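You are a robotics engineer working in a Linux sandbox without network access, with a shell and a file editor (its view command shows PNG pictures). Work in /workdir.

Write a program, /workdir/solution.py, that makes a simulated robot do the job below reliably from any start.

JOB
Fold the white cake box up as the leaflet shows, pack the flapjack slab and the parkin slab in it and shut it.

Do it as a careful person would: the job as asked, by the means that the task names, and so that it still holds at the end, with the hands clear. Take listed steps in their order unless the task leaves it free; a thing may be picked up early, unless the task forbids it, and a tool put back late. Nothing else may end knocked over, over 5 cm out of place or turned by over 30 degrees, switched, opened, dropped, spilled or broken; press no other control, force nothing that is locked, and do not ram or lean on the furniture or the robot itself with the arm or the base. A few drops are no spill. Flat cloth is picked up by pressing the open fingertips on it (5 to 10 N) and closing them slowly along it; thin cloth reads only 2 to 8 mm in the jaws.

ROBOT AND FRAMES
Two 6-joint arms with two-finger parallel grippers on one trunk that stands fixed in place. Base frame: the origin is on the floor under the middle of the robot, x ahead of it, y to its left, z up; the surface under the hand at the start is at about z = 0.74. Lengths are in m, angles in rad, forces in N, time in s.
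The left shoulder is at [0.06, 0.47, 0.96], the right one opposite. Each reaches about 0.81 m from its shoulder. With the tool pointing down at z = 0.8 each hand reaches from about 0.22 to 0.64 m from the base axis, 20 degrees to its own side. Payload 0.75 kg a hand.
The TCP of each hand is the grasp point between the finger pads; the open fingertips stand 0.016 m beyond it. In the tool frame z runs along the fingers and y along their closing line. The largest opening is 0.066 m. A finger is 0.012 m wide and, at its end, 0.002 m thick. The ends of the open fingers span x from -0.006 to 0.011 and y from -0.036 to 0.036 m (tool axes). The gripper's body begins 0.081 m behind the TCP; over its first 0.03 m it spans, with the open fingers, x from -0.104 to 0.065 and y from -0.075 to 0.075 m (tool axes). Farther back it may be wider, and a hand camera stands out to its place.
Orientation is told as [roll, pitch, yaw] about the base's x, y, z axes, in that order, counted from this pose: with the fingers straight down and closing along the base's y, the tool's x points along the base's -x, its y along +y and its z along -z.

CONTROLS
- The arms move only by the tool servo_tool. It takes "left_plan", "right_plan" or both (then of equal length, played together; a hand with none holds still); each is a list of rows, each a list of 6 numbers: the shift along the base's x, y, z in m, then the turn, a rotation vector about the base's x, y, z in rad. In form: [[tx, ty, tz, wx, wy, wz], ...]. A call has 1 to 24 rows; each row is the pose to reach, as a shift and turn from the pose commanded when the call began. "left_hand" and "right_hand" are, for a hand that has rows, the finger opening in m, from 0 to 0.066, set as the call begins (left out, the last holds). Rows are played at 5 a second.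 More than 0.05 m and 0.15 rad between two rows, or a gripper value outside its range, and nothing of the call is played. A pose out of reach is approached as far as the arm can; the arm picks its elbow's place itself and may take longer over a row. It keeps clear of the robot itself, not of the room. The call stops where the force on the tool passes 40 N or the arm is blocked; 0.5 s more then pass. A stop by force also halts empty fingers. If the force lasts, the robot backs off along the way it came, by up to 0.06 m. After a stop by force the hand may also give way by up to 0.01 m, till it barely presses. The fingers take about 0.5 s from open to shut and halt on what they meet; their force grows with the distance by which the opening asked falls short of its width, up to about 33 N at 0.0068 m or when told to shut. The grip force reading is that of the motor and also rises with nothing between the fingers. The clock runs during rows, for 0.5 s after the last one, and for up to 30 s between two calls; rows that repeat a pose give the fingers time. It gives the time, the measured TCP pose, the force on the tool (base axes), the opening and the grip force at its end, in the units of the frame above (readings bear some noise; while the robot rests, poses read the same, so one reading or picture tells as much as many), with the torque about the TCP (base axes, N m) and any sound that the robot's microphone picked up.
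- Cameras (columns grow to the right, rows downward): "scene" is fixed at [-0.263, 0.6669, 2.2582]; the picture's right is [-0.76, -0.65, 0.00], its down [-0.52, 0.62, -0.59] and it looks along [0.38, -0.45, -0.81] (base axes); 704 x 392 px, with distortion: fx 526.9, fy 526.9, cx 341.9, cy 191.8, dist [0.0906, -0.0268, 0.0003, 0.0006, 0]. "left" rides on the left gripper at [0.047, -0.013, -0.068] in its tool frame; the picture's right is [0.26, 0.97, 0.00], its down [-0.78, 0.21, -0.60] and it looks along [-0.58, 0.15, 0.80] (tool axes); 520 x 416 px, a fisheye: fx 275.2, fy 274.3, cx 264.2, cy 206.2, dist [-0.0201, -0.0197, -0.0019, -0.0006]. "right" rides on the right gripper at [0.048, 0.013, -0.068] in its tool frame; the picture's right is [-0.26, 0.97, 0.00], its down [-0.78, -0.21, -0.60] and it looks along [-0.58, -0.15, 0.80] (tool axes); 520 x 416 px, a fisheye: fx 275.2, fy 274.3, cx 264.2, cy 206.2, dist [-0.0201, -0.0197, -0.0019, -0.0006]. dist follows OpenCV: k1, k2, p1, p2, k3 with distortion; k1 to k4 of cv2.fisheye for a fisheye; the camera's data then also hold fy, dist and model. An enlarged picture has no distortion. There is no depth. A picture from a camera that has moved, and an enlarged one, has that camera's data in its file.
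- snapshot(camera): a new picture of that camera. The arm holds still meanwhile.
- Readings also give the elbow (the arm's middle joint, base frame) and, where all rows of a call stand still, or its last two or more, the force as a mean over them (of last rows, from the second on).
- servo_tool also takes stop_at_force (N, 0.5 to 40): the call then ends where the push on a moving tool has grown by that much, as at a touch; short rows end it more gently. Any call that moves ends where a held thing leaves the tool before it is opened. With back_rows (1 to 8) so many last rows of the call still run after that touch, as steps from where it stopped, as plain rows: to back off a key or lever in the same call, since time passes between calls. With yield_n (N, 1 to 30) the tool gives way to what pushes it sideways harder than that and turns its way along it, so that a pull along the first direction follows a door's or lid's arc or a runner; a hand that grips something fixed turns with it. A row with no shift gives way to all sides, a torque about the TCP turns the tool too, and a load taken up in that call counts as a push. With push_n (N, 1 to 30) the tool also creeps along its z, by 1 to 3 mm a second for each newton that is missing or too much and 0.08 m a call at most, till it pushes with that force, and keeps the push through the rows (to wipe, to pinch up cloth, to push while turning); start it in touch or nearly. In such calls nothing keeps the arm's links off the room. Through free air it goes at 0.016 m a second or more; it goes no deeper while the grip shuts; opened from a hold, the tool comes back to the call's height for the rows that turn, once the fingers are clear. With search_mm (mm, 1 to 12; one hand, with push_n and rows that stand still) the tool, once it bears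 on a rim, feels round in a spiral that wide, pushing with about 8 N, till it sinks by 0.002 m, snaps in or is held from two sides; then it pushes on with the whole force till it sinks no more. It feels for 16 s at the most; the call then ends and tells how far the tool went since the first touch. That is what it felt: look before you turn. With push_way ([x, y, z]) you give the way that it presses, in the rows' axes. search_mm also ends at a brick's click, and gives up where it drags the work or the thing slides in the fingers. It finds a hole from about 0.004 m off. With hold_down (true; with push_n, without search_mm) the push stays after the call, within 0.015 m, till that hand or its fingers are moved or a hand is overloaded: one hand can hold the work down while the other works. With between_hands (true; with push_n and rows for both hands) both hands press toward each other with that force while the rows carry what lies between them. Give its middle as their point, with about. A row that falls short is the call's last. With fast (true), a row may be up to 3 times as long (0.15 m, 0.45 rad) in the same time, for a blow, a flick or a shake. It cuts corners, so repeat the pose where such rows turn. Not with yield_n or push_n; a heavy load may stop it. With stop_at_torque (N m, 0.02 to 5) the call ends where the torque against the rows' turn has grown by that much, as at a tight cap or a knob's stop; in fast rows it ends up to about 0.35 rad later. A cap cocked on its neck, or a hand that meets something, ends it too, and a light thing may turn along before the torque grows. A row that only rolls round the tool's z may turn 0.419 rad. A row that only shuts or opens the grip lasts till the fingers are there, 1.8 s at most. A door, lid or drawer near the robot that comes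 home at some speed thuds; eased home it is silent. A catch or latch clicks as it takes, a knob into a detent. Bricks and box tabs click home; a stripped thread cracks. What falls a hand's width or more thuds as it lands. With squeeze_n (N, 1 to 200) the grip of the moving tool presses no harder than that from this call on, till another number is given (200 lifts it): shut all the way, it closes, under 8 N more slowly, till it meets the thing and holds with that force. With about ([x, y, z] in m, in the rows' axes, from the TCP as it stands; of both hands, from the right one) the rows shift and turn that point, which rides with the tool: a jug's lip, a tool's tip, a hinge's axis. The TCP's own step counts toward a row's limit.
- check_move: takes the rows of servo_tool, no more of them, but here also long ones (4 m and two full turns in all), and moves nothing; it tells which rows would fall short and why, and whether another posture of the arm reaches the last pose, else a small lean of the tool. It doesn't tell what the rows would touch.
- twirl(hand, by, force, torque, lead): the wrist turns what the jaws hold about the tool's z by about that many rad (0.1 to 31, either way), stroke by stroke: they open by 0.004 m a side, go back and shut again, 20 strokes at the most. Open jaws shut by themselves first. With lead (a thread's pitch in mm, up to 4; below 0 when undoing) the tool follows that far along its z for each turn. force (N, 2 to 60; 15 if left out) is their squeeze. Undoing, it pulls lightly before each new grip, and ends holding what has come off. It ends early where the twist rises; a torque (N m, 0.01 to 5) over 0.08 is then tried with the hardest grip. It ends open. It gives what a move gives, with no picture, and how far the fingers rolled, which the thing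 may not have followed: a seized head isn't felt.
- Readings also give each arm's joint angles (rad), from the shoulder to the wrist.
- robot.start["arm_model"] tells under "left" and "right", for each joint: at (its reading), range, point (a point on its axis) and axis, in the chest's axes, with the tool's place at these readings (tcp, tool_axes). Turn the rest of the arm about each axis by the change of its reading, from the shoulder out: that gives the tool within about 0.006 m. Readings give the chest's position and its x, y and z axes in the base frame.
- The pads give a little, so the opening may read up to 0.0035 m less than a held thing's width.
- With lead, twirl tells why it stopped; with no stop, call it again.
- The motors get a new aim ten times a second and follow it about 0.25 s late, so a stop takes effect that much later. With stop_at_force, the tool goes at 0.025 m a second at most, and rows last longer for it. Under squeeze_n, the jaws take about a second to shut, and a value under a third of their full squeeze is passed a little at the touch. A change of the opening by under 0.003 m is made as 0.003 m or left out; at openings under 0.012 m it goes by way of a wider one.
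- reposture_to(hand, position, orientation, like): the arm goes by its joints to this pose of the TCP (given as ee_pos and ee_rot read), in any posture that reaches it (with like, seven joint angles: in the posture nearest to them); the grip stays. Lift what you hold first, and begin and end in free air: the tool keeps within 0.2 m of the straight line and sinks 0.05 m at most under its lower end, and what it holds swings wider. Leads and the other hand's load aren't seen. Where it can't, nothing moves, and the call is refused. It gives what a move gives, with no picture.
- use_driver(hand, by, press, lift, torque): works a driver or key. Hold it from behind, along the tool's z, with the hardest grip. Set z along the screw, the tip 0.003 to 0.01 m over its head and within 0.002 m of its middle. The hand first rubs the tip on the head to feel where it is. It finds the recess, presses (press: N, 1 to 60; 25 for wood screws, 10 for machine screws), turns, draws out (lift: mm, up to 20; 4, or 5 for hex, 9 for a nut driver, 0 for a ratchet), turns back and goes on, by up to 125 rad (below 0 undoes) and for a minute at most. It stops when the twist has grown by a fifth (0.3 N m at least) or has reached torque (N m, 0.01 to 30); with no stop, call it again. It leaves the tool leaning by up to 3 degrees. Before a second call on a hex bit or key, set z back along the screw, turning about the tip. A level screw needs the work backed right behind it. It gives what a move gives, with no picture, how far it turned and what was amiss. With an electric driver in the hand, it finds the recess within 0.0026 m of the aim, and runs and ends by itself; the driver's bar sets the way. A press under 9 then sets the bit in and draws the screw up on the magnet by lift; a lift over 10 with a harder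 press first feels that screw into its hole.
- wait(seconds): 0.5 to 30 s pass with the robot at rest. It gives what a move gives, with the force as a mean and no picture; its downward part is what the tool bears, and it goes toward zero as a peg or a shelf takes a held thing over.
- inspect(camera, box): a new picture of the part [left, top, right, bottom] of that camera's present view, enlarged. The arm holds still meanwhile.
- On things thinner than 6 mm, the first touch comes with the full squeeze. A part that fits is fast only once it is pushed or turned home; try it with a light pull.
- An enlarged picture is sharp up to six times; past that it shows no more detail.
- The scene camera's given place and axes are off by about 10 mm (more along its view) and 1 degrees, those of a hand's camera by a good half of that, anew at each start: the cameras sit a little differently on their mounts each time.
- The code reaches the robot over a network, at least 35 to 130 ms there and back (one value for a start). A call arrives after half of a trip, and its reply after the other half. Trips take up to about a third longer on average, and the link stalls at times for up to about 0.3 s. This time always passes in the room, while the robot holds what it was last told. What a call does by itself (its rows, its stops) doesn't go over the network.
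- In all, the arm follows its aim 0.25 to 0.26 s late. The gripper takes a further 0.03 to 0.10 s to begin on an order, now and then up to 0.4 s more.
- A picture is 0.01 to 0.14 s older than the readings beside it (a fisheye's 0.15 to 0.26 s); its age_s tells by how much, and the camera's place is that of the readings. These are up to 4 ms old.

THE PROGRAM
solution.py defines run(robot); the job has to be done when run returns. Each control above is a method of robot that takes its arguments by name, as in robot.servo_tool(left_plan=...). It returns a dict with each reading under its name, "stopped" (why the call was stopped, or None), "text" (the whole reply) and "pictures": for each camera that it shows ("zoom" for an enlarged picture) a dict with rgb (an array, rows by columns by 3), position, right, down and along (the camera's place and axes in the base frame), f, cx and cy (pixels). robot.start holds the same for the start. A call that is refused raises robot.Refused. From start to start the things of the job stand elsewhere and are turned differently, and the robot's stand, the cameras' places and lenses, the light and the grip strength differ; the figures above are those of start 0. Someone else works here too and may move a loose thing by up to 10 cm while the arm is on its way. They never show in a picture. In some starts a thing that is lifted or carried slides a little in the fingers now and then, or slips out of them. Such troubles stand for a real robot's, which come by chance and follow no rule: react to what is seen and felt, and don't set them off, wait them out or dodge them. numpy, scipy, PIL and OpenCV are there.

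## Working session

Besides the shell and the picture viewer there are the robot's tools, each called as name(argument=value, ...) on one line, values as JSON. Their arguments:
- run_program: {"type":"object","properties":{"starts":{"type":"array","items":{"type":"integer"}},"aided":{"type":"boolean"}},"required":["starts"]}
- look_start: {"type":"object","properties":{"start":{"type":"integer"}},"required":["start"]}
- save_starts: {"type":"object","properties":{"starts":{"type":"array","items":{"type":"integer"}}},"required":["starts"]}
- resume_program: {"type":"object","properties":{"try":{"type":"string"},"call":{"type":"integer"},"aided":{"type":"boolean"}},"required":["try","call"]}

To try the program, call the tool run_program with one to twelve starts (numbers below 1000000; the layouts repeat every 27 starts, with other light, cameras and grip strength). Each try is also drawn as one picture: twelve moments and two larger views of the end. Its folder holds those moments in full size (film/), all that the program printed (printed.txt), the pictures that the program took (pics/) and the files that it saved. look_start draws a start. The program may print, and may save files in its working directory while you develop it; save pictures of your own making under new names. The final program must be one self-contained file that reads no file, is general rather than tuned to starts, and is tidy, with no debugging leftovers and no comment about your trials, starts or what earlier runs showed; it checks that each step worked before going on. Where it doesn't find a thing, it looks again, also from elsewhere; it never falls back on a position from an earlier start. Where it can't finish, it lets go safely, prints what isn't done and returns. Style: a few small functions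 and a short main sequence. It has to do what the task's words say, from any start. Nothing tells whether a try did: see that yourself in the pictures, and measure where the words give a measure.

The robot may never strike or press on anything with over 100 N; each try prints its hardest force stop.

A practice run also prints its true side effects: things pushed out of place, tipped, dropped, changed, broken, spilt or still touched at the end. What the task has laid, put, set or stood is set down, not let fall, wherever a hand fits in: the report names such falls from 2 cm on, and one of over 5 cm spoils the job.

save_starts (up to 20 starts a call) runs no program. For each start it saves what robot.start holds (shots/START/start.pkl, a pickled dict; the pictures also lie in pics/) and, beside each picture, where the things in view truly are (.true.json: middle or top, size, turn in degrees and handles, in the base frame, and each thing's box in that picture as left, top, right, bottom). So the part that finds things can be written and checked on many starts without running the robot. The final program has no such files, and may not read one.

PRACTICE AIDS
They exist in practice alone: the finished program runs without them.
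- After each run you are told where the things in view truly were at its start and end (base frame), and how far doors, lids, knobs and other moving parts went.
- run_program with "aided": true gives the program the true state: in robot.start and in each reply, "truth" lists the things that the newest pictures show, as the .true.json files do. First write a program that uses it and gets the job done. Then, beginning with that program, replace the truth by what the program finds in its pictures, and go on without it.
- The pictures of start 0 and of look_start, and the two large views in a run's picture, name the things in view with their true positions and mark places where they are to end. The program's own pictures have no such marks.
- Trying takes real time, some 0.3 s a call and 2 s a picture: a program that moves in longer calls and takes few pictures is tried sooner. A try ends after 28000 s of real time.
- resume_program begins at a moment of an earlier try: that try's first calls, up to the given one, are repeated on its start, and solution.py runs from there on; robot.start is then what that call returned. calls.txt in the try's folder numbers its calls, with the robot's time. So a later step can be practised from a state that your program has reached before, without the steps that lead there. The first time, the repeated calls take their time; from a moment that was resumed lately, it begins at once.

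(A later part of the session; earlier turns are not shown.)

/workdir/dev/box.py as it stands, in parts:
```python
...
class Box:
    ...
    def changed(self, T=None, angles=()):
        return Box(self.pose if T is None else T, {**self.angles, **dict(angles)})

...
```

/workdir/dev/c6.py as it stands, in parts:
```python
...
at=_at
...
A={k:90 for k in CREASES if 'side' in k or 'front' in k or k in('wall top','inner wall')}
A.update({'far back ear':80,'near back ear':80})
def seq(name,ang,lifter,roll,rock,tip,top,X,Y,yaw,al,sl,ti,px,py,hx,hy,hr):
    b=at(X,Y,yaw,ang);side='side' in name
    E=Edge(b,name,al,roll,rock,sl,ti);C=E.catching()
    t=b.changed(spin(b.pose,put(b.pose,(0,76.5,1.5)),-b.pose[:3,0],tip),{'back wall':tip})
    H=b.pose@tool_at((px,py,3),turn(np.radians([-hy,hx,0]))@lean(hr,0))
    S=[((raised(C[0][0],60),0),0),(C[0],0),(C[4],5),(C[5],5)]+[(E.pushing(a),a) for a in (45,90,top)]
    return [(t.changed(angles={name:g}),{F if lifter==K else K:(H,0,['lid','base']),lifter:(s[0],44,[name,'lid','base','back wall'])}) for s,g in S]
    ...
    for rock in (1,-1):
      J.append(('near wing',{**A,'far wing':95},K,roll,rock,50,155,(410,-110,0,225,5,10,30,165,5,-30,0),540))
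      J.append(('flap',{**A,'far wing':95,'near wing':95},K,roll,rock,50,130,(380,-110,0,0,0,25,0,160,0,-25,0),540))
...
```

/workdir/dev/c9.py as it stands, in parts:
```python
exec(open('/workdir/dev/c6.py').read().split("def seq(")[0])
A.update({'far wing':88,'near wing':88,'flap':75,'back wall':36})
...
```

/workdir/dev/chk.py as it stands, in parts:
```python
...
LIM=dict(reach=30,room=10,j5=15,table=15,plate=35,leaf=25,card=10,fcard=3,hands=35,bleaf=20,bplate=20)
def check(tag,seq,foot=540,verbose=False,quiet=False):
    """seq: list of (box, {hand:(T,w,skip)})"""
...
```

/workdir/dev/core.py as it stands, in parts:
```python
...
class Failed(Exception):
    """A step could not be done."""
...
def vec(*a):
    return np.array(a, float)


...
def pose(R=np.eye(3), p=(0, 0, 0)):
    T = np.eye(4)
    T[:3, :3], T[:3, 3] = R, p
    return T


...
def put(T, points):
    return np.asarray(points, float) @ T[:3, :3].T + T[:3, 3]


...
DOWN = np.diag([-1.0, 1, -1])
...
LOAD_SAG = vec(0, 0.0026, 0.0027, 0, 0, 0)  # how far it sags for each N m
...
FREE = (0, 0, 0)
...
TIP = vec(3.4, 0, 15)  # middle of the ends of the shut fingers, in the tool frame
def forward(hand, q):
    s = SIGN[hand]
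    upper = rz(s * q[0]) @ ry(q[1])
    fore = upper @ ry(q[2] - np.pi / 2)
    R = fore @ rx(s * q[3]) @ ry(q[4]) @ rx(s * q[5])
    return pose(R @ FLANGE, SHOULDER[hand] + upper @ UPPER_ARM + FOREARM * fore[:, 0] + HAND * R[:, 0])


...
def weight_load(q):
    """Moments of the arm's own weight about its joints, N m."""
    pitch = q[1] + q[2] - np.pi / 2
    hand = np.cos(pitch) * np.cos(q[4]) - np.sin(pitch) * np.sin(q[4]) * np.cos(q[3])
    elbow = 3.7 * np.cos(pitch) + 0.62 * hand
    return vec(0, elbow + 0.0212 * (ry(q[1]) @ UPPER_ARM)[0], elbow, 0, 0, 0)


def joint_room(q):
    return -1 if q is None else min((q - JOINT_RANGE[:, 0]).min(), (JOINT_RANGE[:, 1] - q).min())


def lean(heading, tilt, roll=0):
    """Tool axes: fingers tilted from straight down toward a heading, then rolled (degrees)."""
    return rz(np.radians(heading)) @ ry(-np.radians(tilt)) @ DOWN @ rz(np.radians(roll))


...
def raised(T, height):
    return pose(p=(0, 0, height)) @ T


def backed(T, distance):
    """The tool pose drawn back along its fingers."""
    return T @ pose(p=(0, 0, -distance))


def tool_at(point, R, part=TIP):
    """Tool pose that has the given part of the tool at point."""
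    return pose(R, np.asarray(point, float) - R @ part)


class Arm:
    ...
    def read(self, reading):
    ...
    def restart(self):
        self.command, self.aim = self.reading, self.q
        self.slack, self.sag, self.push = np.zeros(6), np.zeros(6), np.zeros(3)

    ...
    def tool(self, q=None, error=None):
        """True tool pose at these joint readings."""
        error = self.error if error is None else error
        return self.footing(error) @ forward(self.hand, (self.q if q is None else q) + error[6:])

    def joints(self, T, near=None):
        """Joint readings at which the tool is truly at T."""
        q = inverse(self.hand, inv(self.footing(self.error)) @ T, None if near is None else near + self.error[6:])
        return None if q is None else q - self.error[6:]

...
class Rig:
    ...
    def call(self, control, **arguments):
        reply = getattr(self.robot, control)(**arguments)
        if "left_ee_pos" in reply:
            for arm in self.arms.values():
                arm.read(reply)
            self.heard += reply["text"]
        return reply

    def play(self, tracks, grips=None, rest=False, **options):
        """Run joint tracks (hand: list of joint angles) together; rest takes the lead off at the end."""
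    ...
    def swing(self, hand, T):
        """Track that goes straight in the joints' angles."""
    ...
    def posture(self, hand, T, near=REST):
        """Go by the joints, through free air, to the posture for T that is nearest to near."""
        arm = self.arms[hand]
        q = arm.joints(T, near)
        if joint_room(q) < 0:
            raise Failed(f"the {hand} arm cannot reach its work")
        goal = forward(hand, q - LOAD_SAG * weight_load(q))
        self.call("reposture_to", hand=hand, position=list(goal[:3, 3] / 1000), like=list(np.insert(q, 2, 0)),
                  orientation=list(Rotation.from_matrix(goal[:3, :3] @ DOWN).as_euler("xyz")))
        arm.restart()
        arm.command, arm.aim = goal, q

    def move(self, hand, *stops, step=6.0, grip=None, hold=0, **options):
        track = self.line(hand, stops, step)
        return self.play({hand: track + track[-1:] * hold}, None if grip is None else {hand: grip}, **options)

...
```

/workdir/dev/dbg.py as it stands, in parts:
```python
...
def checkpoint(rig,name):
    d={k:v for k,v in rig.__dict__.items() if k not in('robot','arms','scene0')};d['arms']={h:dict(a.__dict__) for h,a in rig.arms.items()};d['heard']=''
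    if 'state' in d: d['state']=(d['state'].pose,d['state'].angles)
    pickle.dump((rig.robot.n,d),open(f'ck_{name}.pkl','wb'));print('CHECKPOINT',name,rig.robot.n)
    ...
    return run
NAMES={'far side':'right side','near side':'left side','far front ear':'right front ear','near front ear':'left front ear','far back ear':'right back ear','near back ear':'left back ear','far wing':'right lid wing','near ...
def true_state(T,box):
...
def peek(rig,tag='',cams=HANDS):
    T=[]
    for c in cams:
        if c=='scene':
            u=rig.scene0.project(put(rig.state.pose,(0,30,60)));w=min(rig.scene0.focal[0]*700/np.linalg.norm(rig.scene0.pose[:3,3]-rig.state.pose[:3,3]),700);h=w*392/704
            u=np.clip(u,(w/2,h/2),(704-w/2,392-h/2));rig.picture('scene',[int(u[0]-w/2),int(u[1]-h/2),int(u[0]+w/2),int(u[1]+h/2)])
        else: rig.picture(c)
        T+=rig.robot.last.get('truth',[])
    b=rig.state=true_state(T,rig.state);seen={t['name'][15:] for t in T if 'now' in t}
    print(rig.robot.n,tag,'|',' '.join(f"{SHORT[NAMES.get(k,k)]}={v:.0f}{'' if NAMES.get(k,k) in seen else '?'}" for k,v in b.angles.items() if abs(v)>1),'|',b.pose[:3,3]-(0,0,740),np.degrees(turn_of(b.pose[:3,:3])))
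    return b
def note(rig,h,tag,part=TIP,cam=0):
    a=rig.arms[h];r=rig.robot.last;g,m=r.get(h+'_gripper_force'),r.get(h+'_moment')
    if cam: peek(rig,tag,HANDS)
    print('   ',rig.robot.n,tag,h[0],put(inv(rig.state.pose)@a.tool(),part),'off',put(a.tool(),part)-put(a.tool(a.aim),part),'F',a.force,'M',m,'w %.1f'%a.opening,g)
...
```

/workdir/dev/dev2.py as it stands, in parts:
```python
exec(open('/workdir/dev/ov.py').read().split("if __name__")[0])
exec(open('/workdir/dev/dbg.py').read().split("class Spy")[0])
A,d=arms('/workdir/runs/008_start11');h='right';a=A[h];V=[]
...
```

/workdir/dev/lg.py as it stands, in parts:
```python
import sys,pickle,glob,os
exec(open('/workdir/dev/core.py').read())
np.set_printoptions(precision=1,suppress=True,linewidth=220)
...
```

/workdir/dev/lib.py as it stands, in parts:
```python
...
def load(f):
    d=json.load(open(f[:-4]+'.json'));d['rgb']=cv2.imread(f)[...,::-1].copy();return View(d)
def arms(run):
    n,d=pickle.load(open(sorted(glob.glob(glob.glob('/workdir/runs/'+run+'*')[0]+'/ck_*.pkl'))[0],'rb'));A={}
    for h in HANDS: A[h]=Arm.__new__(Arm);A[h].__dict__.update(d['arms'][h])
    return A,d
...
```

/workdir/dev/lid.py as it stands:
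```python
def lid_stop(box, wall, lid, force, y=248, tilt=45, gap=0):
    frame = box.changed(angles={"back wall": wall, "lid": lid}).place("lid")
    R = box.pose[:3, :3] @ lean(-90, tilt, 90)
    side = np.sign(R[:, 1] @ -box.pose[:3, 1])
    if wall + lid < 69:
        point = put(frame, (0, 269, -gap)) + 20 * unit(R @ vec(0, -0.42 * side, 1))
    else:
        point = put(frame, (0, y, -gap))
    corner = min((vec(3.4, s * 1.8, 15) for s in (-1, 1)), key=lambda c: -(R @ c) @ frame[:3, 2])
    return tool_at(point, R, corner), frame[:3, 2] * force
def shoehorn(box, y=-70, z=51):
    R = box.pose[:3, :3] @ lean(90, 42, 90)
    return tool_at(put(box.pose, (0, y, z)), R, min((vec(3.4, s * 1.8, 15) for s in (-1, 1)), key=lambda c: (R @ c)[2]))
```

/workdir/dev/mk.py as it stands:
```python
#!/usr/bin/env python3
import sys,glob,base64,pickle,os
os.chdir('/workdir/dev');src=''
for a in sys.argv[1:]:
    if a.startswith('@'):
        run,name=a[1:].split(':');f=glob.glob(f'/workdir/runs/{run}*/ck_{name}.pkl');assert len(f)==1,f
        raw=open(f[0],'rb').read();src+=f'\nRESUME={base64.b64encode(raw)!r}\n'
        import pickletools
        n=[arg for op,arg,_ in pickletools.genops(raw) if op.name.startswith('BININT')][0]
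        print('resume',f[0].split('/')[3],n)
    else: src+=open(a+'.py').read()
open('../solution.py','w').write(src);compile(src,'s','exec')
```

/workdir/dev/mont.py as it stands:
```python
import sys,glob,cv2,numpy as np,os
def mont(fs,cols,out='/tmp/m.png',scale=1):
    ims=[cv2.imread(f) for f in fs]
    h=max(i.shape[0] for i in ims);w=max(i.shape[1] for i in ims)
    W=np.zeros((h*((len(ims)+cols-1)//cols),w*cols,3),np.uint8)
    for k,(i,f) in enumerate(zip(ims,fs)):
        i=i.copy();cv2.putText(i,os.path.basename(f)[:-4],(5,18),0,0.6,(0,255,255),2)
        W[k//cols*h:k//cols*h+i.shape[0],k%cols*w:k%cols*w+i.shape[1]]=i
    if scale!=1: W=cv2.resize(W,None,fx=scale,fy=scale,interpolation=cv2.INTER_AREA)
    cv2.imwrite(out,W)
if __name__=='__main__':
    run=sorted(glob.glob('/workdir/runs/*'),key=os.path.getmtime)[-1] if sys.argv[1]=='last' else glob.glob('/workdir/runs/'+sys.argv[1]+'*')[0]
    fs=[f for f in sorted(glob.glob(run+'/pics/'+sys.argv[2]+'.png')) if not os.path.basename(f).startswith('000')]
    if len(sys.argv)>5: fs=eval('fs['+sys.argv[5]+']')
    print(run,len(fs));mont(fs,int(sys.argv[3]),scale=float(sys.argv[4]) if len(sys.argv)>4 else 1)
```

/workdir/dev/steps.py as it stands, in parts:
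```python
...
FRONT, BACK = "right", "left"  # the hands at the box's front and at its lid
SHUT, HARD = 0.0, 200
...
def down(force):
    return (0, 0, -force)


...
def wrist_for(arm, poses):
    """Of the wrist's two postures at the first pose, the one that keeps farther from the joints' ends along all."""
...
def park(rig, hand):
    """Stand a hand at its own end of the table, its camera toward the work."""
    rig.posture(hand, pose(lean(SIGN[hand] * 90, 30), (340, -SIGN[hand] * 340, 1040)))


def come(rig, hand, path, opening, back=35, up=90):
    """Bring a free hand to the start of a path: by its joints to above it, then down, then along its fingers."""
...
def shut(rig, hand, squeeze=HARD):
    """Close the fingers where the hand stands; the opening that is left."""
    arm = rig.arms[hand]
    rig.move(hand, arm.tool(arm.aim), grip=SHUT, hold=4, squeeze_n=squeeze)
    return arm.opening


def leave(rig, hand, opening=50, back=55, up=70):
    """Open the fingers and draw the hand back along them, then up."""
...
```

View /tmp/m.png

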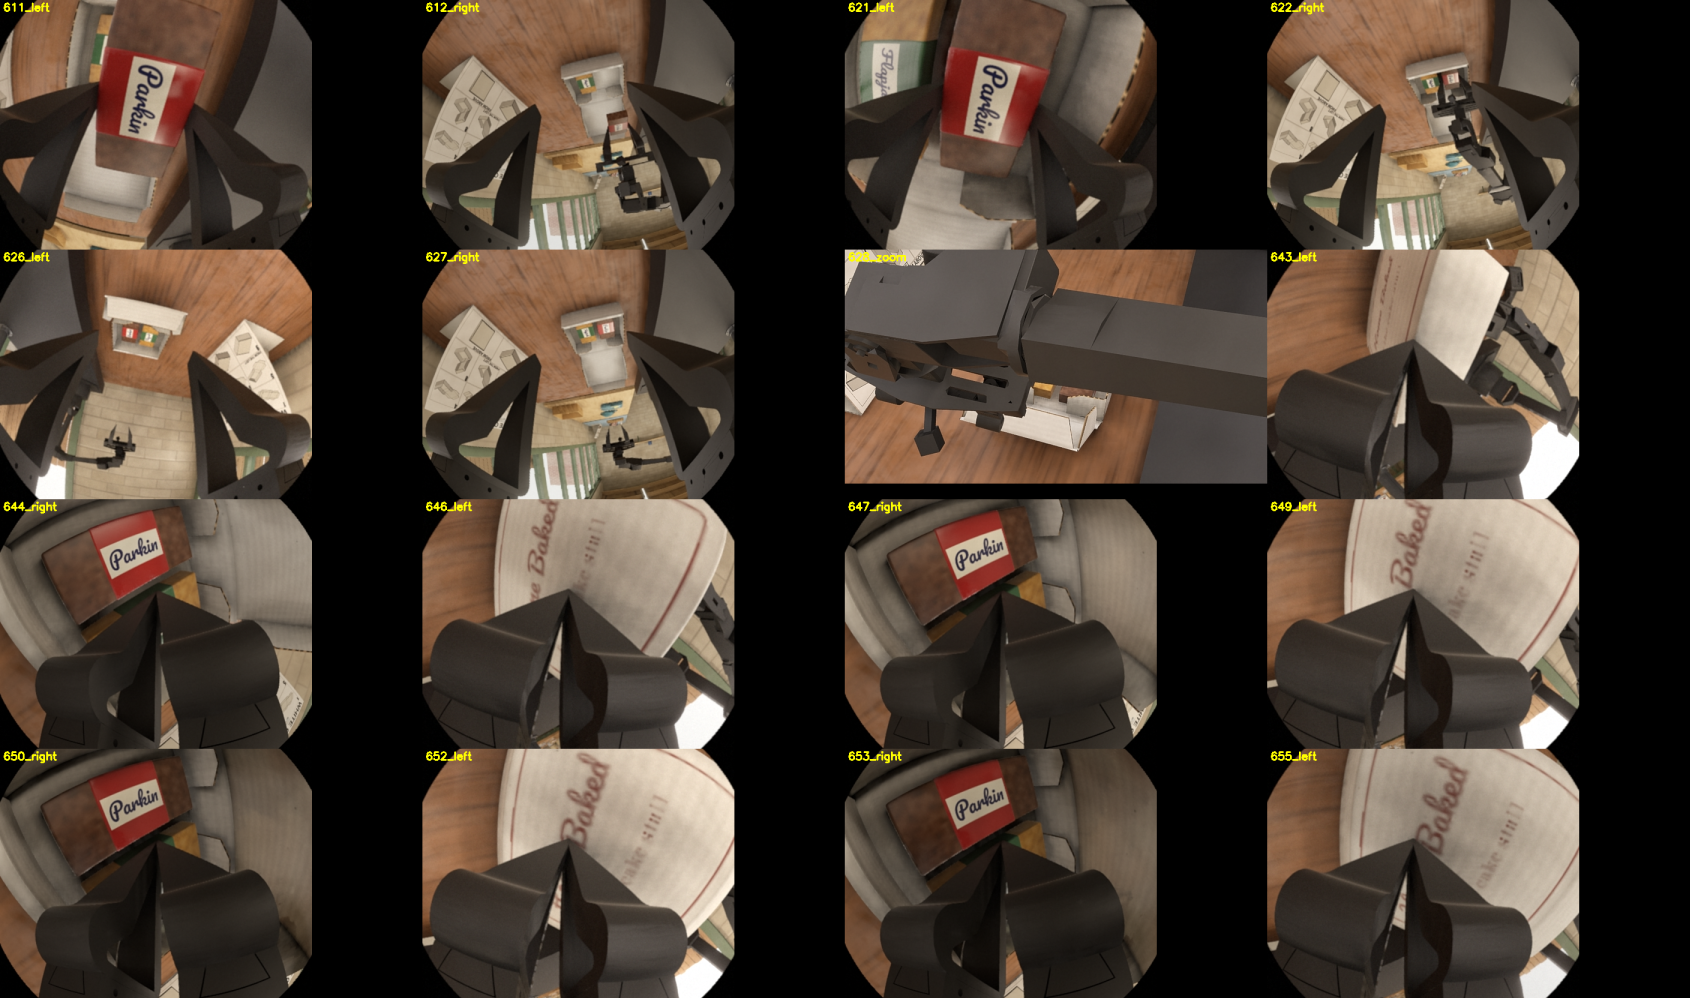

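```bash
cd /workdir/dev; cat >> lid.py <<'E'
def clamp(box, depth=4, opening=17, tilt=42):
    """The tilted fingers astride the front wall's top; the upper one's back leads the flap in."""
    R = box.pose[:3, :3] @ lean(90, tilt, 90)
    return tool_at(put(box.pose, (0, -68.3, 51)), R, vec(3.4, opening / 2 * np.sign(R[2, 1]), 15 - depth))
E
cat > e27.py <<'E'
@guarded
def run(rig):
    box=rig.state
    T=clamp(box);come(rig,FRONT,[backed(T,2)],24,back=25,up=30)
    rig.move(FRONT,T,hold=2);shut(rig,FRONT,12);note(rig,FRONT,'clamp')
    rig.move(FRONT,(T,down(4)),hold=1);note(rig,FRONT,'clamp',TIP,1);checkpoint(rig,'clamp')
    L=lambda *a,**k:lid_stop(box,*a,**k)
    come(rig,BACK,[L(36,0,0,gap=10),L(90,90,0,225,30)],SHUT,back=10,up=40)
    rig.move(BACK,L(36,0,1),L(52,0,2),L(68,0,2),L(80,0,2),L(90,0,2),step=10,hold=2);note(rig,BACK,'up',TIP,1)
    rig.move(BACK,L(90,15,2,244,44),L(90,30,2,240,42),L(90,45,3,235,40),step=8,hold=2);note(rig,BACK,'45',TIP,1);checkpoint(rig,'l45')
    for lid,f in ((60,3),(68,4),(74,6),(80,7),(85,8)):
        rig.move(BACK,L(90,lid,f,228,35),step=4,hold=2);note(rig,BACK,str(lid),TIP,1)
        if np.linalg.norm(rig.arms[BACK].force)>20: return
    note(rig,FRONT,'horn');checkpoint(rig,'l85')
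    rig.move(FRONT,(T,FREE),grip=rig.arms[FRONT].opening+4,hold=2);rig.move(FRONT,backed(T,30),step=6);note(rig,BACK,'out',TIP,1)
    rig.move(BACK,L(90,90,12,228,33),step=4,hold=4);note(rig,BACK,'home',TIP,1)
    rig.move(BACK,L(90,90,0,228,33),raised(L(90,90,0,228,33)[0],60),step=8);park(rig,BACK);park(rig,FRONT)
    rig.call('wait',seconds=20);peek(rig,'shut',('left','right','scene'))
E
sed -i "s/for k,v in b.angles.items() if abs(v)>1),'|'/for k,v in b.angles.items() if abs(v)>1 and (abs(v-old.get(k,0))>0.8 or tag in ('shut','all'))),'|'/; s/    b=rig.state=true_state(T,rig.state);/    old=rig.state.angles;b=rig.state=true_state(T,rig.state);/" dbg.py
./mk.py core see box track steps steps2 steps3 slab dbg pack lid @046:packed e27
```

```text
resume 046_start11 558
```

resume_program(try="046_start11", call=558, aided=true)

```text
start 11: the program ran to its end; ended at 927 s after 13 calls; force stops 0; side effects: bake box front is still touched; bake box roll is still touched; bake box inner is still touched; picture: runs/047_start11/film.png
truly, at the start (base frame, m): white cake box middle [0.336, 0.004, 0.741], turned 1.0 degrees; flapjack slab middle [0.413, -0.319, 0.75], turned -60.0 degrees; white cake box inside top [0.336, 0.006, 0.743], turned 1.0 degrees; parkin slab middle [0.545, 0.309, 0.75], turned 88.0 degrees; white cake box back wall middle [0.333, 0.105, 0.741], turned to -0.0 degrees (shut 90.0, open 0.0); white cake box lid middle [0.331, 0.2, 0.741], turned to 0.0 degrees (shut 90.0, open 0.0); white cake box left back ear middle [0.228, 0.102, 0.741], turned to 0.0 degrees (shut 90.0, open 0.0); white cake box right back ear middle [0.439, 0.107, 0.741], turned to 0.0 degrees (shut 90.0, open 0.0); white cake box left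 lid wing middle [0.236, 0.201, 0.741], turned to 0.0 degrees (shut 90.0, open 0.0); white cake box right lid wing middle [0.427, 0.206, 0.741], turned to 0.0 degrees (shut 90.0, open 0.0); white cake box lid flap middle [0.329, 0.291, 0.741], turned to 0.0 degrees (shut 90.0, open 0.0); white cake box left side middle [0.23, 0.002, 0.741], turned to -0.0 degrees (shut 90.0, open 0.0); white cake box right side middle [0.441, 0.007, 0.741], turned to -0.0 degrees (shut 90.0, open 0.0); white cake box left front ear middle [0.232, -0.101, 0.741], turned to -0.0 degrees (shut 90.0, open 0.0); white cake box front wall middle [0.338, -0.097, 0.741], turned to -0.0 degrees (shut 90.0, open 0.0); white cake box wall top middle [0.338, -0.124, 0.741], turned to -0.0 degrees (shut 90.0, open 0.0)
truly, at the end (base frame, m): white cake box middle [0.334, -0.019, 0.741], turned 0.0 degrees; flapjack slab middle [0.364, -0.016, 0.753], turned 90.0 degrees; white cake box inside top [0.334, -0.017, 0.743], turned 0.0 degrees; parkin slab middle [0.301, -0.015, 0.753], turned 90.0 degrees; white cake box wall top middle [0.334, -0.092, 0.79], turned to 88.3 degrees (shut 90.0, open 0.0); white cake box front wall middle [0.334, -0.096, 0.766], turned to 89.4 degrees (shut 90.0, open 0.0); white cake box inner wall middle [0.334, -0.089, 0.766], turned to 90.8 degrees (shut 90.0, open 0.0); white cake box left front ear middle [0.282, -0.092, 0.766], turned to 89.6 degrees (shut 90.0, open 0.0); white cake box right side middle [0.416, -0.019, 0.766], turned to 89.2 degrees (shut 90.0, open 0.0); white cake box left side middle [0.252, -0.019, 0.766], turned to 89.2 degrees (shut 90.0, open 0.0); white cake box right back ear middle [0.389, 0.057, 0.766], turned to 85.0 degrees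 (shut 90.0, open 0.0); white cake box left back ear middle [0.279, 0.057, 0.766], turned to 84.4 degrees (shut 90.0, open 0.0); white cake box back wall middle [0.334, 0.077, 0.756], turned to 35.9 degrees (shut 90.0, open 0.0); white cake box lid flap middle [0.334, 0.206, 0.871], turned to 74.6 degrees (shut 90.0, open 0.0); white cake box lid middle [0.334, 0.155, 0.811], turned to -0.4 degrees (shut 90.0, open 0.0); white cake box right lid wing middle [0.412, 0.147, 0.828], turned to 87.9 degrees (shut 90.0, open 0.0)
truly, parts that move: white cake box back wall turns from 90 (shut) to 0 (open) degrees: -0 at the start, -0 to 35.9 on the way, 35.9 at the end; white cake box lid turns from 90 (shut) to 0 (open) degrees: 0 at the start, -0.4 to 0 on the way, -0.4 at the end; white cake box left back ear turns from 90 (shut) to 0 (open) degrees: 0 at the start, 0 to 84.5 on the way, 84.4 at the end; white cake box right back ear turns from 90 (shut) to 0 (open) degrees: 0 at the start, 0 to 85 on the way, 85 at the end; white cake box left lid wing turns from 90 (shut) to 0 (open) degrees: 0 at the start, 0 to 89.5 on the way, 89.5 at the end; white cake box right lid wing turns from 90 (shut) to 0 (open) degrees: 0 at the start, 0 to 87.9 on the way, 87.9 at the end; white cake box lid flap turns from 90 (shut) to 0 (open) degrees: 0 at the start, 0 to 74.6 on the way, 74.6 at the end; white cake box left side turns from 90 (shut) to 0 (open) degrees: -0 at the start, -0 to 89.2 on the way, 89.2 at the end
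    567 clamp r [ -0.2 -71.8  42.6] off [-0.2  0.1  0.2] F [-1.3 -1.6  1.4] M [-0.13, -0.02, -0.09] w 13.6 9.7
570 clamp |  | [334.1 -19.    0. ] [0. 0. 0.]
    570 clamp r [ -0.1 -72.9  42.4] off [-0.   0.2  0.1] F [-3.6 -2.   5.7] M [-0.05, -0.05, -0.06] w 13.4 10.0
CHECKPOINT clamp 570
Traceback (most recent call last):
  File "solution.py", line 988, in run
    try: f(rig)
         ~^^^^^
  File "solution.py", line 1074, in run
    come(rig,BACK,[L(36,0,0,gap=10),L(90,90,0,225,30)],SHUT,back=10,up=40)
    ~~~~^^^^^^^^^^^^^^^^^^^^^^^^^^^^^^^^^^^^^^^^^^^^^^^^^^^^^^^^^^^^^^^^^^
  File "solution.py", line 642, in come
    rig.posture(hand, above, wrist_for(rig.arms[hand], [above, backed(T, back)] + poses))
    ~~~~~~~~~~~^^^^^^^^^^^^^^^^^^^^^^^^^^^^^^^^^^^^^^^^^^^^^^^^^^^^^^^^^^^^^^^^^^^^^^^^^^
  File "solution.py", line 314, in posture
    self.call("reposture_to", hand=hand, position=list(goal[:3, 3] / 1000), like=list(np.insert(q, 2, 0)),
    ~~~~~~~~~^^^^^^^^^^^^^^^^^^^^^^^^^^^^^^^^^^^^^^^^^^^^^^^^^^^^^^^^^^^^^^^^^^^^^^^^^^^^^^^^^^^^^^^^^^^^^
  File "solution.py", line 246, in call
    reply = getattr(self.robot, control)(**arguments)
  File "solution.py", line 951, in f
    s.n+=1;r=getattr(s.robot,name)(**k);s.last=r
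             ~~~~~~~~~~~~~~~~~~~~~^^^^^
Refused: it found no way there; nothing moved
```

```bash
cd /workdir/dev; python3 - <<'E'
import pickle,numpy as np
np.set_printoptions(precision=2,suppress=True,linewidth=200)
for run,rng in (('046',range(555,570)),('047',range(558,575))):
    log=pickle.load(open(f'/workdir/runs/{run}_start11/log.pkl','rb'))
    for n,name,k,r in log:
        if n in rng and name=='reposture_to': print(run,n,k['hand'],np.array(k['position']),np.array(k['like']),np.array(r[k['hand']+'_joint angles']),r['time'])
    print(np.array([r for n,name,k,r in log if 'left_ee_pos' in r and n<=564][-1]['left_joint angles']))
E
tail -3 ../runs/047*/calls.txt | cut -c1-300
python3 - <<'E'
s=open('/workdir/dev/core.py').read()
old=s[s.index("        goal = forward(hand, q - LOAD_SAG"):s.index("    def move(self")]
new='''        for detour in (None, 0, 1, -1):
            try:
                if detour is not None:
                    self.rejoint(hand, (arm.q + q) / 2 + vec(0.1 * detour, -0.12, 0, 0, 0, 0))
                return self.rejoint(hand, q)
            except self.robot.Refused:
                print('   REFUSED', hand, detour, np.degrees(arm.q), np.degrees(q))
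        raise Failed(f"the {hand} arm finds no way to its work")

    def rejoint(self, hand, q):
        arm = self.arms[hand]
        goal = forward(hand, q - LOAD_SAG * weight_load(q))
        self.call("reposture_to", hand=hand, position=list(goal[:3, 3] / 1000), like=list(np.insert(q, 2, 0)),
                  orientation=list(Rotation.from_matrix(goal[:3, :3] @ DOWN).as_euler("xyz")))
        arm.restart()
        arm.command, arm.aim = goal, q

'''
open('/workdir/dev/core.py','w').write(s.replace(old,new))
s=open('/workdir/dev/e27.py').read().split('\n')
open('/workdir/dev/e28.py','w').write('\n'.join(s[:3]+['    T=clamp(box)']+s[6:]))
s=open('/workdir/dev/dbg.py').read()
s=s.replace("s.n+=1;r=getattr(s.robot,name)(**k);s.last=r","s.n+=1;r=getattr(s.robot,name)(**k);s.last=r")
open('/workdir/dev/dbg.py','w').write(s)
E
./mk.py core see box track steps steps2 steps3 slab dbg pack lid @047:clamp e28
```

```text
046 555 left [0.34 0.34 1.05] [ 0.08 -0.24  0.    1.98  0.57  1.39 -1.64] [ 0.08 -0.23  0.    1.98  0.57  1.39 -1.63] 911.3
046 559 right [ 0.34 -0.1   0.87] [ 0.71  0.33  0.    2.03  1.17  0.58 -0.25] [ 0.7   0.32  0.    2.03  1.16  0.59 -0.25] 913.4
046 564 left [0.35 0.23 0.89] [ 0.32  0.11  0.    2.31 -1.93 -0.79 -0.62] [ 0.32  0.1   0.    2.31 -1.93 -0.78 -0.63] 922.8
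[ 0.32  0.1   0.    2.31 -1.93 -0.78 -0.63]
047 560 right [ 0.34 -0.12  0.85] [ 0.66  0.34  0.    2.1   1.26  0.59 -0.4 ] [ 0.66  0.33  0.    2.09  1.26  0.59 -0.42] 913.4
[ 0.08 -0.23  0.    1.98  0.57  1.39 -1.63]
568 926.3 s servo_tool
569 926.4 s snapshot
570 926.5 s snapshot
resume 047_start11 570
```

resume_program(try="047_start11", call=570, aided=true)

```text
start 11: the program ran to its end; ended at 939 s after 8 calls; force stops 0; side effects: bake box front is still touched; bake box roll is still touched; bake box inner is still touched; bake box flap is still touched; picture: runs/048_start11/film.png
truly, at the start (base frame, m): white cake box middle [0.336, 0.004, 0.741], turned 1.0 degrees; flapjack slab middle [0.413, -0.319, 0.75], turned -60.0 degrees; white cake box inside top [0.336, 0.006, 0.743], turned 1.0 degrees; parkin slab middle [0.545, 0.309, 0.75], turned 88.0 degrees; white cake box back wall middle [0.333, 0.105, 0.741], turned to -0.0 degrees (shut 90.0, open 0.0); white cake box lid middle [0.331, 0.2, 0.741], turned to 0.0 degrees (shut 90.0, open 0.0); white cake box left back ear middle [0.228, 0.102, 0.741], turned to 0.0 degrees (shut 90.0, open 0.0); white cake box right back ear middle [0.439, 0.107, 0.741], turned to 0.0 degrees (shut 90.0, open 0.0); white cake box left lid wing middle [0.236, 0.201, 0.741], turned to 0.0 degrees (shut 90.0, open 0.0); white cake box right lid wing middle [0.427, 0.206, 0.741], turned to 0.0 degrees (shut 90.0, open 0.0); white cake box lid flap middle [0.329, 0.291, 0.741], turned to 0.0 degrees (shut 90.0, open 0.0); white cake box left side middle [0.23, 0.002, 0.741], turned to -0.0 degrees (shut 90.0, open 0.0); white cake box right side middle [0.441, 0.007, 0.741],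 turned to -0.0 degrees (shut 90.0, open 0.0); white cake box left front ear middle [0.232, -0.101, 0.741], turned to -0.0 degrees (shut 90.0, open 0.0); white cake box front wall middle [0.338, -0.097, 0.741], turned to -0.0 degrees (shut 90.0, open 0.0); white cake box wall top middle [0.338, -0.124, 0.741], turned to -0.0 degrees (shut 90.0, open 0.0)
truly, at the end (base frame, m): white cake box middle [0.34, -0.025, 0.741], turned 1.0 degrees; flapjack slab middle [0.37, -0.022, 0.753], turned 90.0 degrees; white cake box inside top [0.34, -0.024, 0.743], turned 1.0 degrees; parkin slab middle [0.307, -0.022, 0.753], turned 91.0 degrees; white cake box wall top middle [0.34, -0.098, 0.79], turned to 88.3 degrees (shut 90.0, open 0.0); white cake box lid flap middle [0.337, 0.21, 0.835], turned to 113.2 degrees (shut 90.0, open 0.0); white cake box front wall middle [0.341, -0.102, 0.766], turned to 90.5 degrees (shut 90.0, open 0.0); white cake box inner wall middle [0.34, -0.095, 0.766], turned to 90.8 degrees (shut 90.0, open 0.0); white cake box left front ear middle [0.288, -0.099, 0.766], turned to 90.4 degrees (shut 90.0, open 0.0); white cake box lid middle [0.338, 0.158, 0.795], turned to -10.9 degrees (shut 90.0, open 0.0); white cake box left lid wing middle [0.261, 0.153, 0.813], turned to 89.5 degrees (shut 90.0, open 0.0); white cake box right lid wing middle [0.416, 0.154, 0.813], turned to 87.9 degrees (shut 90.0, open 0.0); white cake box right side middle [0.422, -0.025, 0.766], turned to 89.2 degrees (shut 90.0, open 0.0); white cake box left side middle [0.258, -0.026, 0.766], turned to 89.2 degrees (shut 90.0, open 0.0); white cake box right back ear middle [0.394, 0.051, 0.766], turned to 85.0 degrees (shut 90.0, open 0.0); white cake box left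 back ear middle [0.284, 0.05, 0.766], turned to 83.9 degrees (shut 90.0, open 0.0)
truly, parts that move: white cake box back wall turns from 90 (shut) to 0 (open) degrees: -0 at the start, -0 to 35.9 on the way, 35.9 at the end; white cake box lid turns from 90 (shut) to 0 (open) degrees: 0 at the start, -10.9 to 0 on the way, -10.9 at the end; white cake box left back ear turns from 90 (shut) to 0 (open) degrees: 0 at the start, 0 to 84.5 on the way, 83.9 at the end; white cake box right back ear turns from 90 (shut) to 0 (open) degrees: 0 at the start, 0 to 85 on the way, 85 at the end; white cake box left lid wing turns from 90 (shut) to 0 (open) degrees: 0 at the start, 0 to 89.5 on the way, 89.5 at the end; white cake box right lid wing turns from 90 (shut) to 0 (open) degrees: 0 at the start, 0 to 87.9 on the way, 87.9 at the end; white cake box lid flap turns from 90 (shut) to 0 (open) degrees: 0 at the start, 0 to 116.7 on the way, 113.2 at the end; white cake box left side turns from 90 (shut) to 0 (open) degrees: -0 at the start, -0 to 89.2 on the way, 89.2 at the end
Traceback (most recent call last):
  File "solution.py", line 999, in run
    try: f(rig)
         ~^^^^^
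  File "solution.py", line 1083, in run
    come(rig,BACK,[L(36,0,0,gap=10),L(90,90,0,225,30)],SHUT,back=10,up=40)
    ~~~~^^^^^^^^^^^^^^^^^^^^^^^^^^^^^^^^^^^^^^^^^^^^^^^^^^^^^^^^^^^^^^^^^^
  File "solution.py", line 655, in come
    rig.reach(hand, T, step=8)
    ~~~~~~~~~^^^^^^^^^^^^^^^^^
  File "solution.py", line 349, in reach
    self.settle(hand, poses[-1], within)
    ~~~~~~~~~~~^^^^^^^^^^^^^^^^^^^^^^^^^
  File "solution.py", line 340, in settle
    raise Failed(f"the {hand} hand has met something on its way")
<run_path>.Failed: the left hand has met something on its way
```

```bash
cd /workdir/dev; python3 - <<'E'
s=open('steps.py').read()
s=s.replace("""    rig.posture(hand, above, wrist_for(rig.arms[hand], [above, backed(T, back)] + poses))
""","""    arm = rig.arms[hand]
    q = wrist_for(arm, [above, backed(T, back)] + poses)
    high = q - (0, np.clip((1000 - above[2, 3]) / 450, 0, 0.5), 0, 0, 0, 0)
    rig.posture(hand, arm.tool(high), high)
    rig.play({hand: rig.swing(hand, above)}, {hand: opening})
""")
open('steps.py','w').write(s)
s=open('core.py').read()
s=s.replace("""        arm = self.arms[hand]
        q = arm.joints(T)
        if joint_room(q) < 0:
            raise Failed(f"the {hand} arm cannot reach its work")
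        path =""","""        arm = self.arms[hand]
        q = arm.joints(T, arm.aim)
        if joint_room(q) < 0:
            raise Failed(f"the {hand} arm cannot reach its work")
        path =""")
open('core.py','w').write(s)
E
sed -i 's/SHUT,back=10,up=40)/SHUT,back=50,up=10)/' e28.py
./mk.py core see box track steps steps2 steps3 slab dbg pack lid @047:clamp e28
```

```text
resume 047_start11 570
```

resume_program(try="047_start11", call=570, aided=true)

```text
start 11: the program ran to its end; ended at 954 s after 20 calls; force stops 0; side effects: bake box front is still touched; bake box roll is still touched; bake box inner is still touched; bake box lid is still touched; bake box flap is still touched; picture: runs/049_start11/film.png
truly, at the start (base frame, m): white cake box middle [0.336, 0.004, 0.741], turned 1.0 degrees; flapjack slab middle [0.413, -0.319, 0.75], turned -60.0 degrees; white cake box inside top [0.336, 0.006, 0.743], turned 1.0 degrees; parkin slab middle [0.545, 0.309, 0.75], turned 88.0 degrees; white cake box back wall middle [0.333, 0.105, 0.741], turned to -0.0 degrees (shut 90.0, open 0.0); white cake box lid middle [0.331, 0.2, 0.741], turned to 0.0 degrees (shut 90.0, open 0.0); white cake box left back ear middle [0.228, 0.102, 0.741], turned to 0.0 degrees (shut 90.0, open 0.0); white cake box right back ear middle [0.439, 0.107, 0.741], turned to 0.0 degrees (shut 90.0, open 0.0); white cake box left lid wing middle [0.236, 0.201, 0.741], turned to 0.0 degrees (shut 90.0, open 0.0); white cake box right lid wing middle [0.427, 0.206, 0.741], turned to 0.0 degrees (shut 90.0, open 0.0); white cake box lid flap middle [0.329, 0.291, 0.741], turned to 0.0 degrees (shut 90.0, open 0.0); white cake box left side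 middle [0.23, 0.002, 0.741], turned to -0.0 degrees (shut 90.0, open 0.0); white cake box right side middle [0.441, 0.007, 0.741], turned to -0.0 degrees (shut 90.0, open 0.0); white cake box left front ear middle [0.232, -0.101, 0.741], turned to -0.0 degrees (shut 90.0, open 0.0); white cake box front wall middle [0.338, -0.097, 0.741], turned to -0.0 degrees (shut 90.0, open 0.0); white cake box wall top middle [0.338, -0.124, 0.741], turned to -0.0 degrees (shut 90.0, open 0.0)
truly, at the end (base frame, m): white cake box middle [0.337, -0.021, 0.741], turned 0.0 degrees; flapjack slab middle [0.367, -0.018, 0.753], turned 89.0 degrees; white cake box inside top [0.337, -0.019, 0.743], turned 0.0 degrees; parkin slab middle [0.304, -0.016, 0.753], turned 90.0 degrees; white cake box wall top middle [0.337, -0.094, 0.79], turned to 88.7 degrees (shut 90.0, open 0.0); white cake box front wall middle [0.337, -0.098, 0.766], turned to 89.4 degrees (shut 90.0, open 0.0); white cake box lid middle [0.337, -0.008, 0.822], turned to 62.4 degrees (shut 90.0, open 0.0); white cake box lid flap middle [0.337, -0.085, 0.84], turned to 74.8 degrees (shut 90.0, open 0.0); white cake box left front ear middle [0.285, -0.094, 0.766], turned to 89.6 degrees (shut 90.0, open 0.0); white cake box left lid wing middle [0.26, -0.019, 0.807], turned to 89.5 degrees (shut 90.0, open 0.0); white cake box right lid wing middle [0.415, -0.02, 0.807], turned to 87.9 degrees (shut 90.0, open 0.0); white cake box left side middle [0.255, -0.02, 0.766], turned to 89.1 degrees (shut 90.0, open 0.0); white cake box back wall middle [0.337, 0.056, 0.766], turned to 90.6 degrees (shut 90.0, open 0.0); white cake box right side middle [0.419, -0.021, 0.766], turned to 89.1 degrees (shut 90.0, open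 0.0); box leaflet middle [0.704, -0.042, 0.873], turned -89.0 degrees
truly, parts that move: white cake box back wall turns from 90 (shut) to 0 (open) degrees: -0 at the start, -0 to 90.6 on the way, 90.6 at the end; white cake box lid turns from 90 (shut) to 0 (open) degrees: 0 at the start, -0.5 to 62.4 on the way, 62.4 at the end; white cake box left back ear turns from 90 (shut) to 0 (open) degrees: 0 at the start, 0 to 90.1 on the way, 90.1 at the end; white cake box right back ear turns from 90 (shut) to 0 (open) degrees: 0 at the start, 0 to 90.1 on the way, 90.1 at the end; white cake box left lid wing turns from 90 (shut) to 0 (open) degrees: 0 at the start, 0 to 89.5 on the way, 89.5 at the end; white cake box right lid wing turns from 90 (shut) to 0 (open) degrees: 0 at the start, 0 to 87.9 on the way, 87.9 at the end; white cake box lid flap turns from 90 (shut) to 0 (open) degrees: 0 at the start, 0 to 74.8 on the way, 74.8 at the end; white cake box left side turns from 90 (shut) to 0 (open) degrees: -0 at the start, -0 to 89.2 on the way, 89.1 at the end
581 up | Rb=89 back=85 lid=6 Lb=89 | [334.4 -18.8   0. ] [0.  0.  0.2]
    581 up l [ -0.6  80.3 171.1] off [-0.6  1.2 -0.6] F [-3.3  4.5  0.5] M [-0.04, -0.07, 0.0] w 0.0 0.1
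584 45 | back=90 lid=44 | [334.4 -18.6   0. ] [0.  0.  0.3]
    584 45 l [ -0.1   2.7 124.4] off [ 0.2  2.1 -3.2] F [-3.4  5.7  1.4] M [-0.04, 0.01, -0.02] w 0.0 0.6
CHECKPOINT l45 584
587 60 | lid=60 | [334.4 -18.6   0. ] [0.  0.  0.4]
    587 60 l [ -0.1 -12.2 100.6] off [ 0.2  1.8 -3.1] F [-3.2  4.4  2.1] M [-0.07, -0.07, 0.04] w 0.0 0.0
590 68 | lid=62 | [337.1 -20.7   0. ] [ 0.   0.  -0.2]
    590 68 l [ -0.1 -13.9  96.1] off [2.9 4.6 5.3] F [-8.3 17.4 17.5] M [0.19, 0.19, -0.28] w 0.1 1.8
```

```bash
cd /workdir/dev; python3 mont.py 049 '*' 2 0.9 -4:
```

```text
/workdir/runs/049_start11 4
```

View /tmp/m.png

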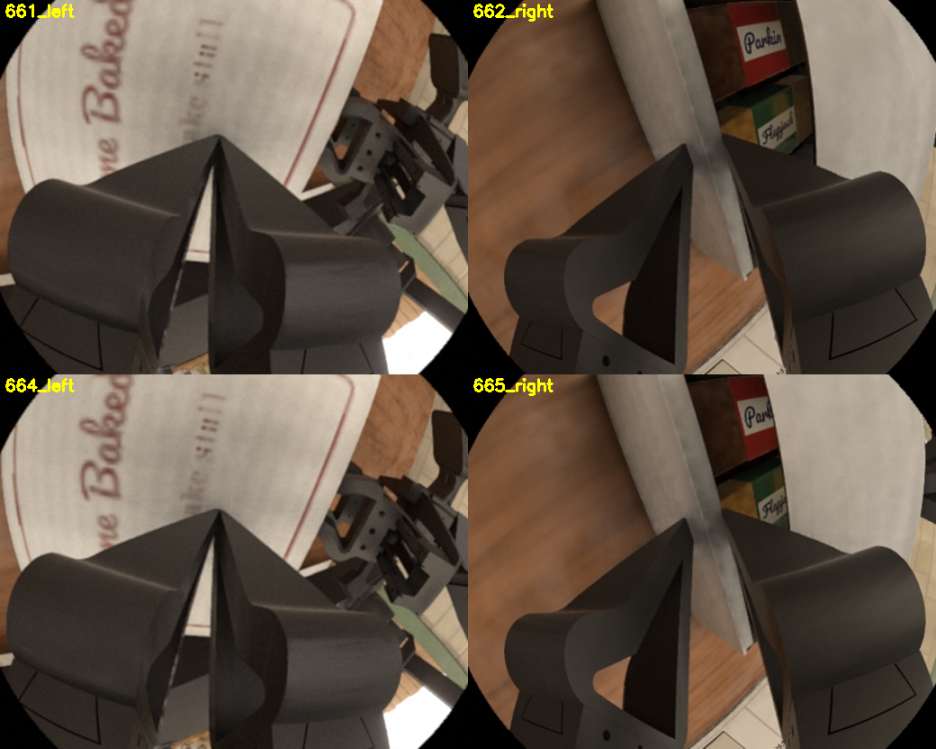

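View /workdir/runs/049_start11/film/11_954s.png

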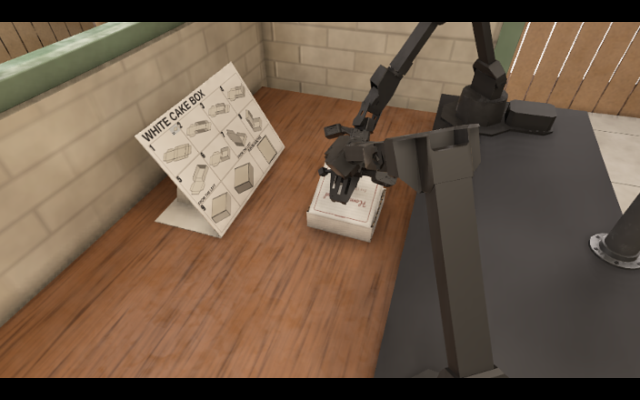

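```bash
cd /workdir/dev; cat > c10.py <<'E'
exec(open('/workdir/dev/c6.py').read().split("def seq(")[0])
exec(open('lid.py').read())
A.update({'far wing':88,'near wing':88,'flap':98,'back wall':36})
LIM.update(card=15,fcard=1.5)
b=at(335,-20,0,A)
for y,t in ((228,35),(215,40),(205,45)):
  for ft in (24,20):
    check(f'{y} {t} {ft}',[(b.changed(angles={'back wall':90,'lid':l}),{K:(lid_stop(b,90,l,0,y,t)[0],0,['lid']),F:(clamp(b,4,13,ft),12,['wall top','flap','inner wall','front wall','far front ear','near front ear'])}) for l in (60,70,82)],505)
E
python3 c10.py
cat > e28.py <<'E'
@guarded
def run(rig):
    box=rig.state
    L=lambda lid,f:lid_stop(box,90,lid,f,212,42)
    rig.move(BACK,L(60,3),step=5,hold=2);note(rig,BACK,'60',TIP,1)
    for t in (33,24):
        rig.move(FRONT,(clamp(box,5,15,t),down(4)),step=4,hold=2);note(rig,FRONT,f'tilt {t}',TIP,1)
    for lid,f in ((66,5),(72,7),(78,8),(83,8)):
        rig.move(BACK,L(lid,f),step=4,hold=2);note(rig,BACK,str(lid),TIP,1)
        if np.linalg.norm(rig.arms[BACK].force)>22: return
    note(rig,FRONT,'horn');checkpoint(rig,'l83');T=clamp(box,5,15,40)
    rig.move(FRONT,(T,FREE),grip=rig.arms[FRONT].opening+4,hold=2);rig.move(FRONT,backed(T,30),step=6);note(rig,BACK,'out',TIP,1)
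    rig.move(BACK,L(90,14),step=4,hold=4);note(rig,BACK,'home',TIP,1)
    rig.move(BACK,L(90,0),raised(L(90,0)[0],60),step=8);park(rig,BACK);park(rig,FRONT)
    peek(rig,'off');rig.call('wait',seconds=30);peek(rig,'shut',('left','right','scene'))
E
./mk.py core see box track steps steps2 steps3 slab dbg pack lid @049:l45 e28
```

```text
228 35 24 Rfcard=1@2lid hands=20@2
228 35 20 Rfcard=0@2lid hands=12@2
215 40 24 Rfcard=1@2lid hands=40@2
215 40 20 Rfcard=0@2lid hands=33@2
205 45 24 Rfcard=1@2lid
205 45 20 Rfcard=0@2lid hands=52@2
resume 049_start11 584
```

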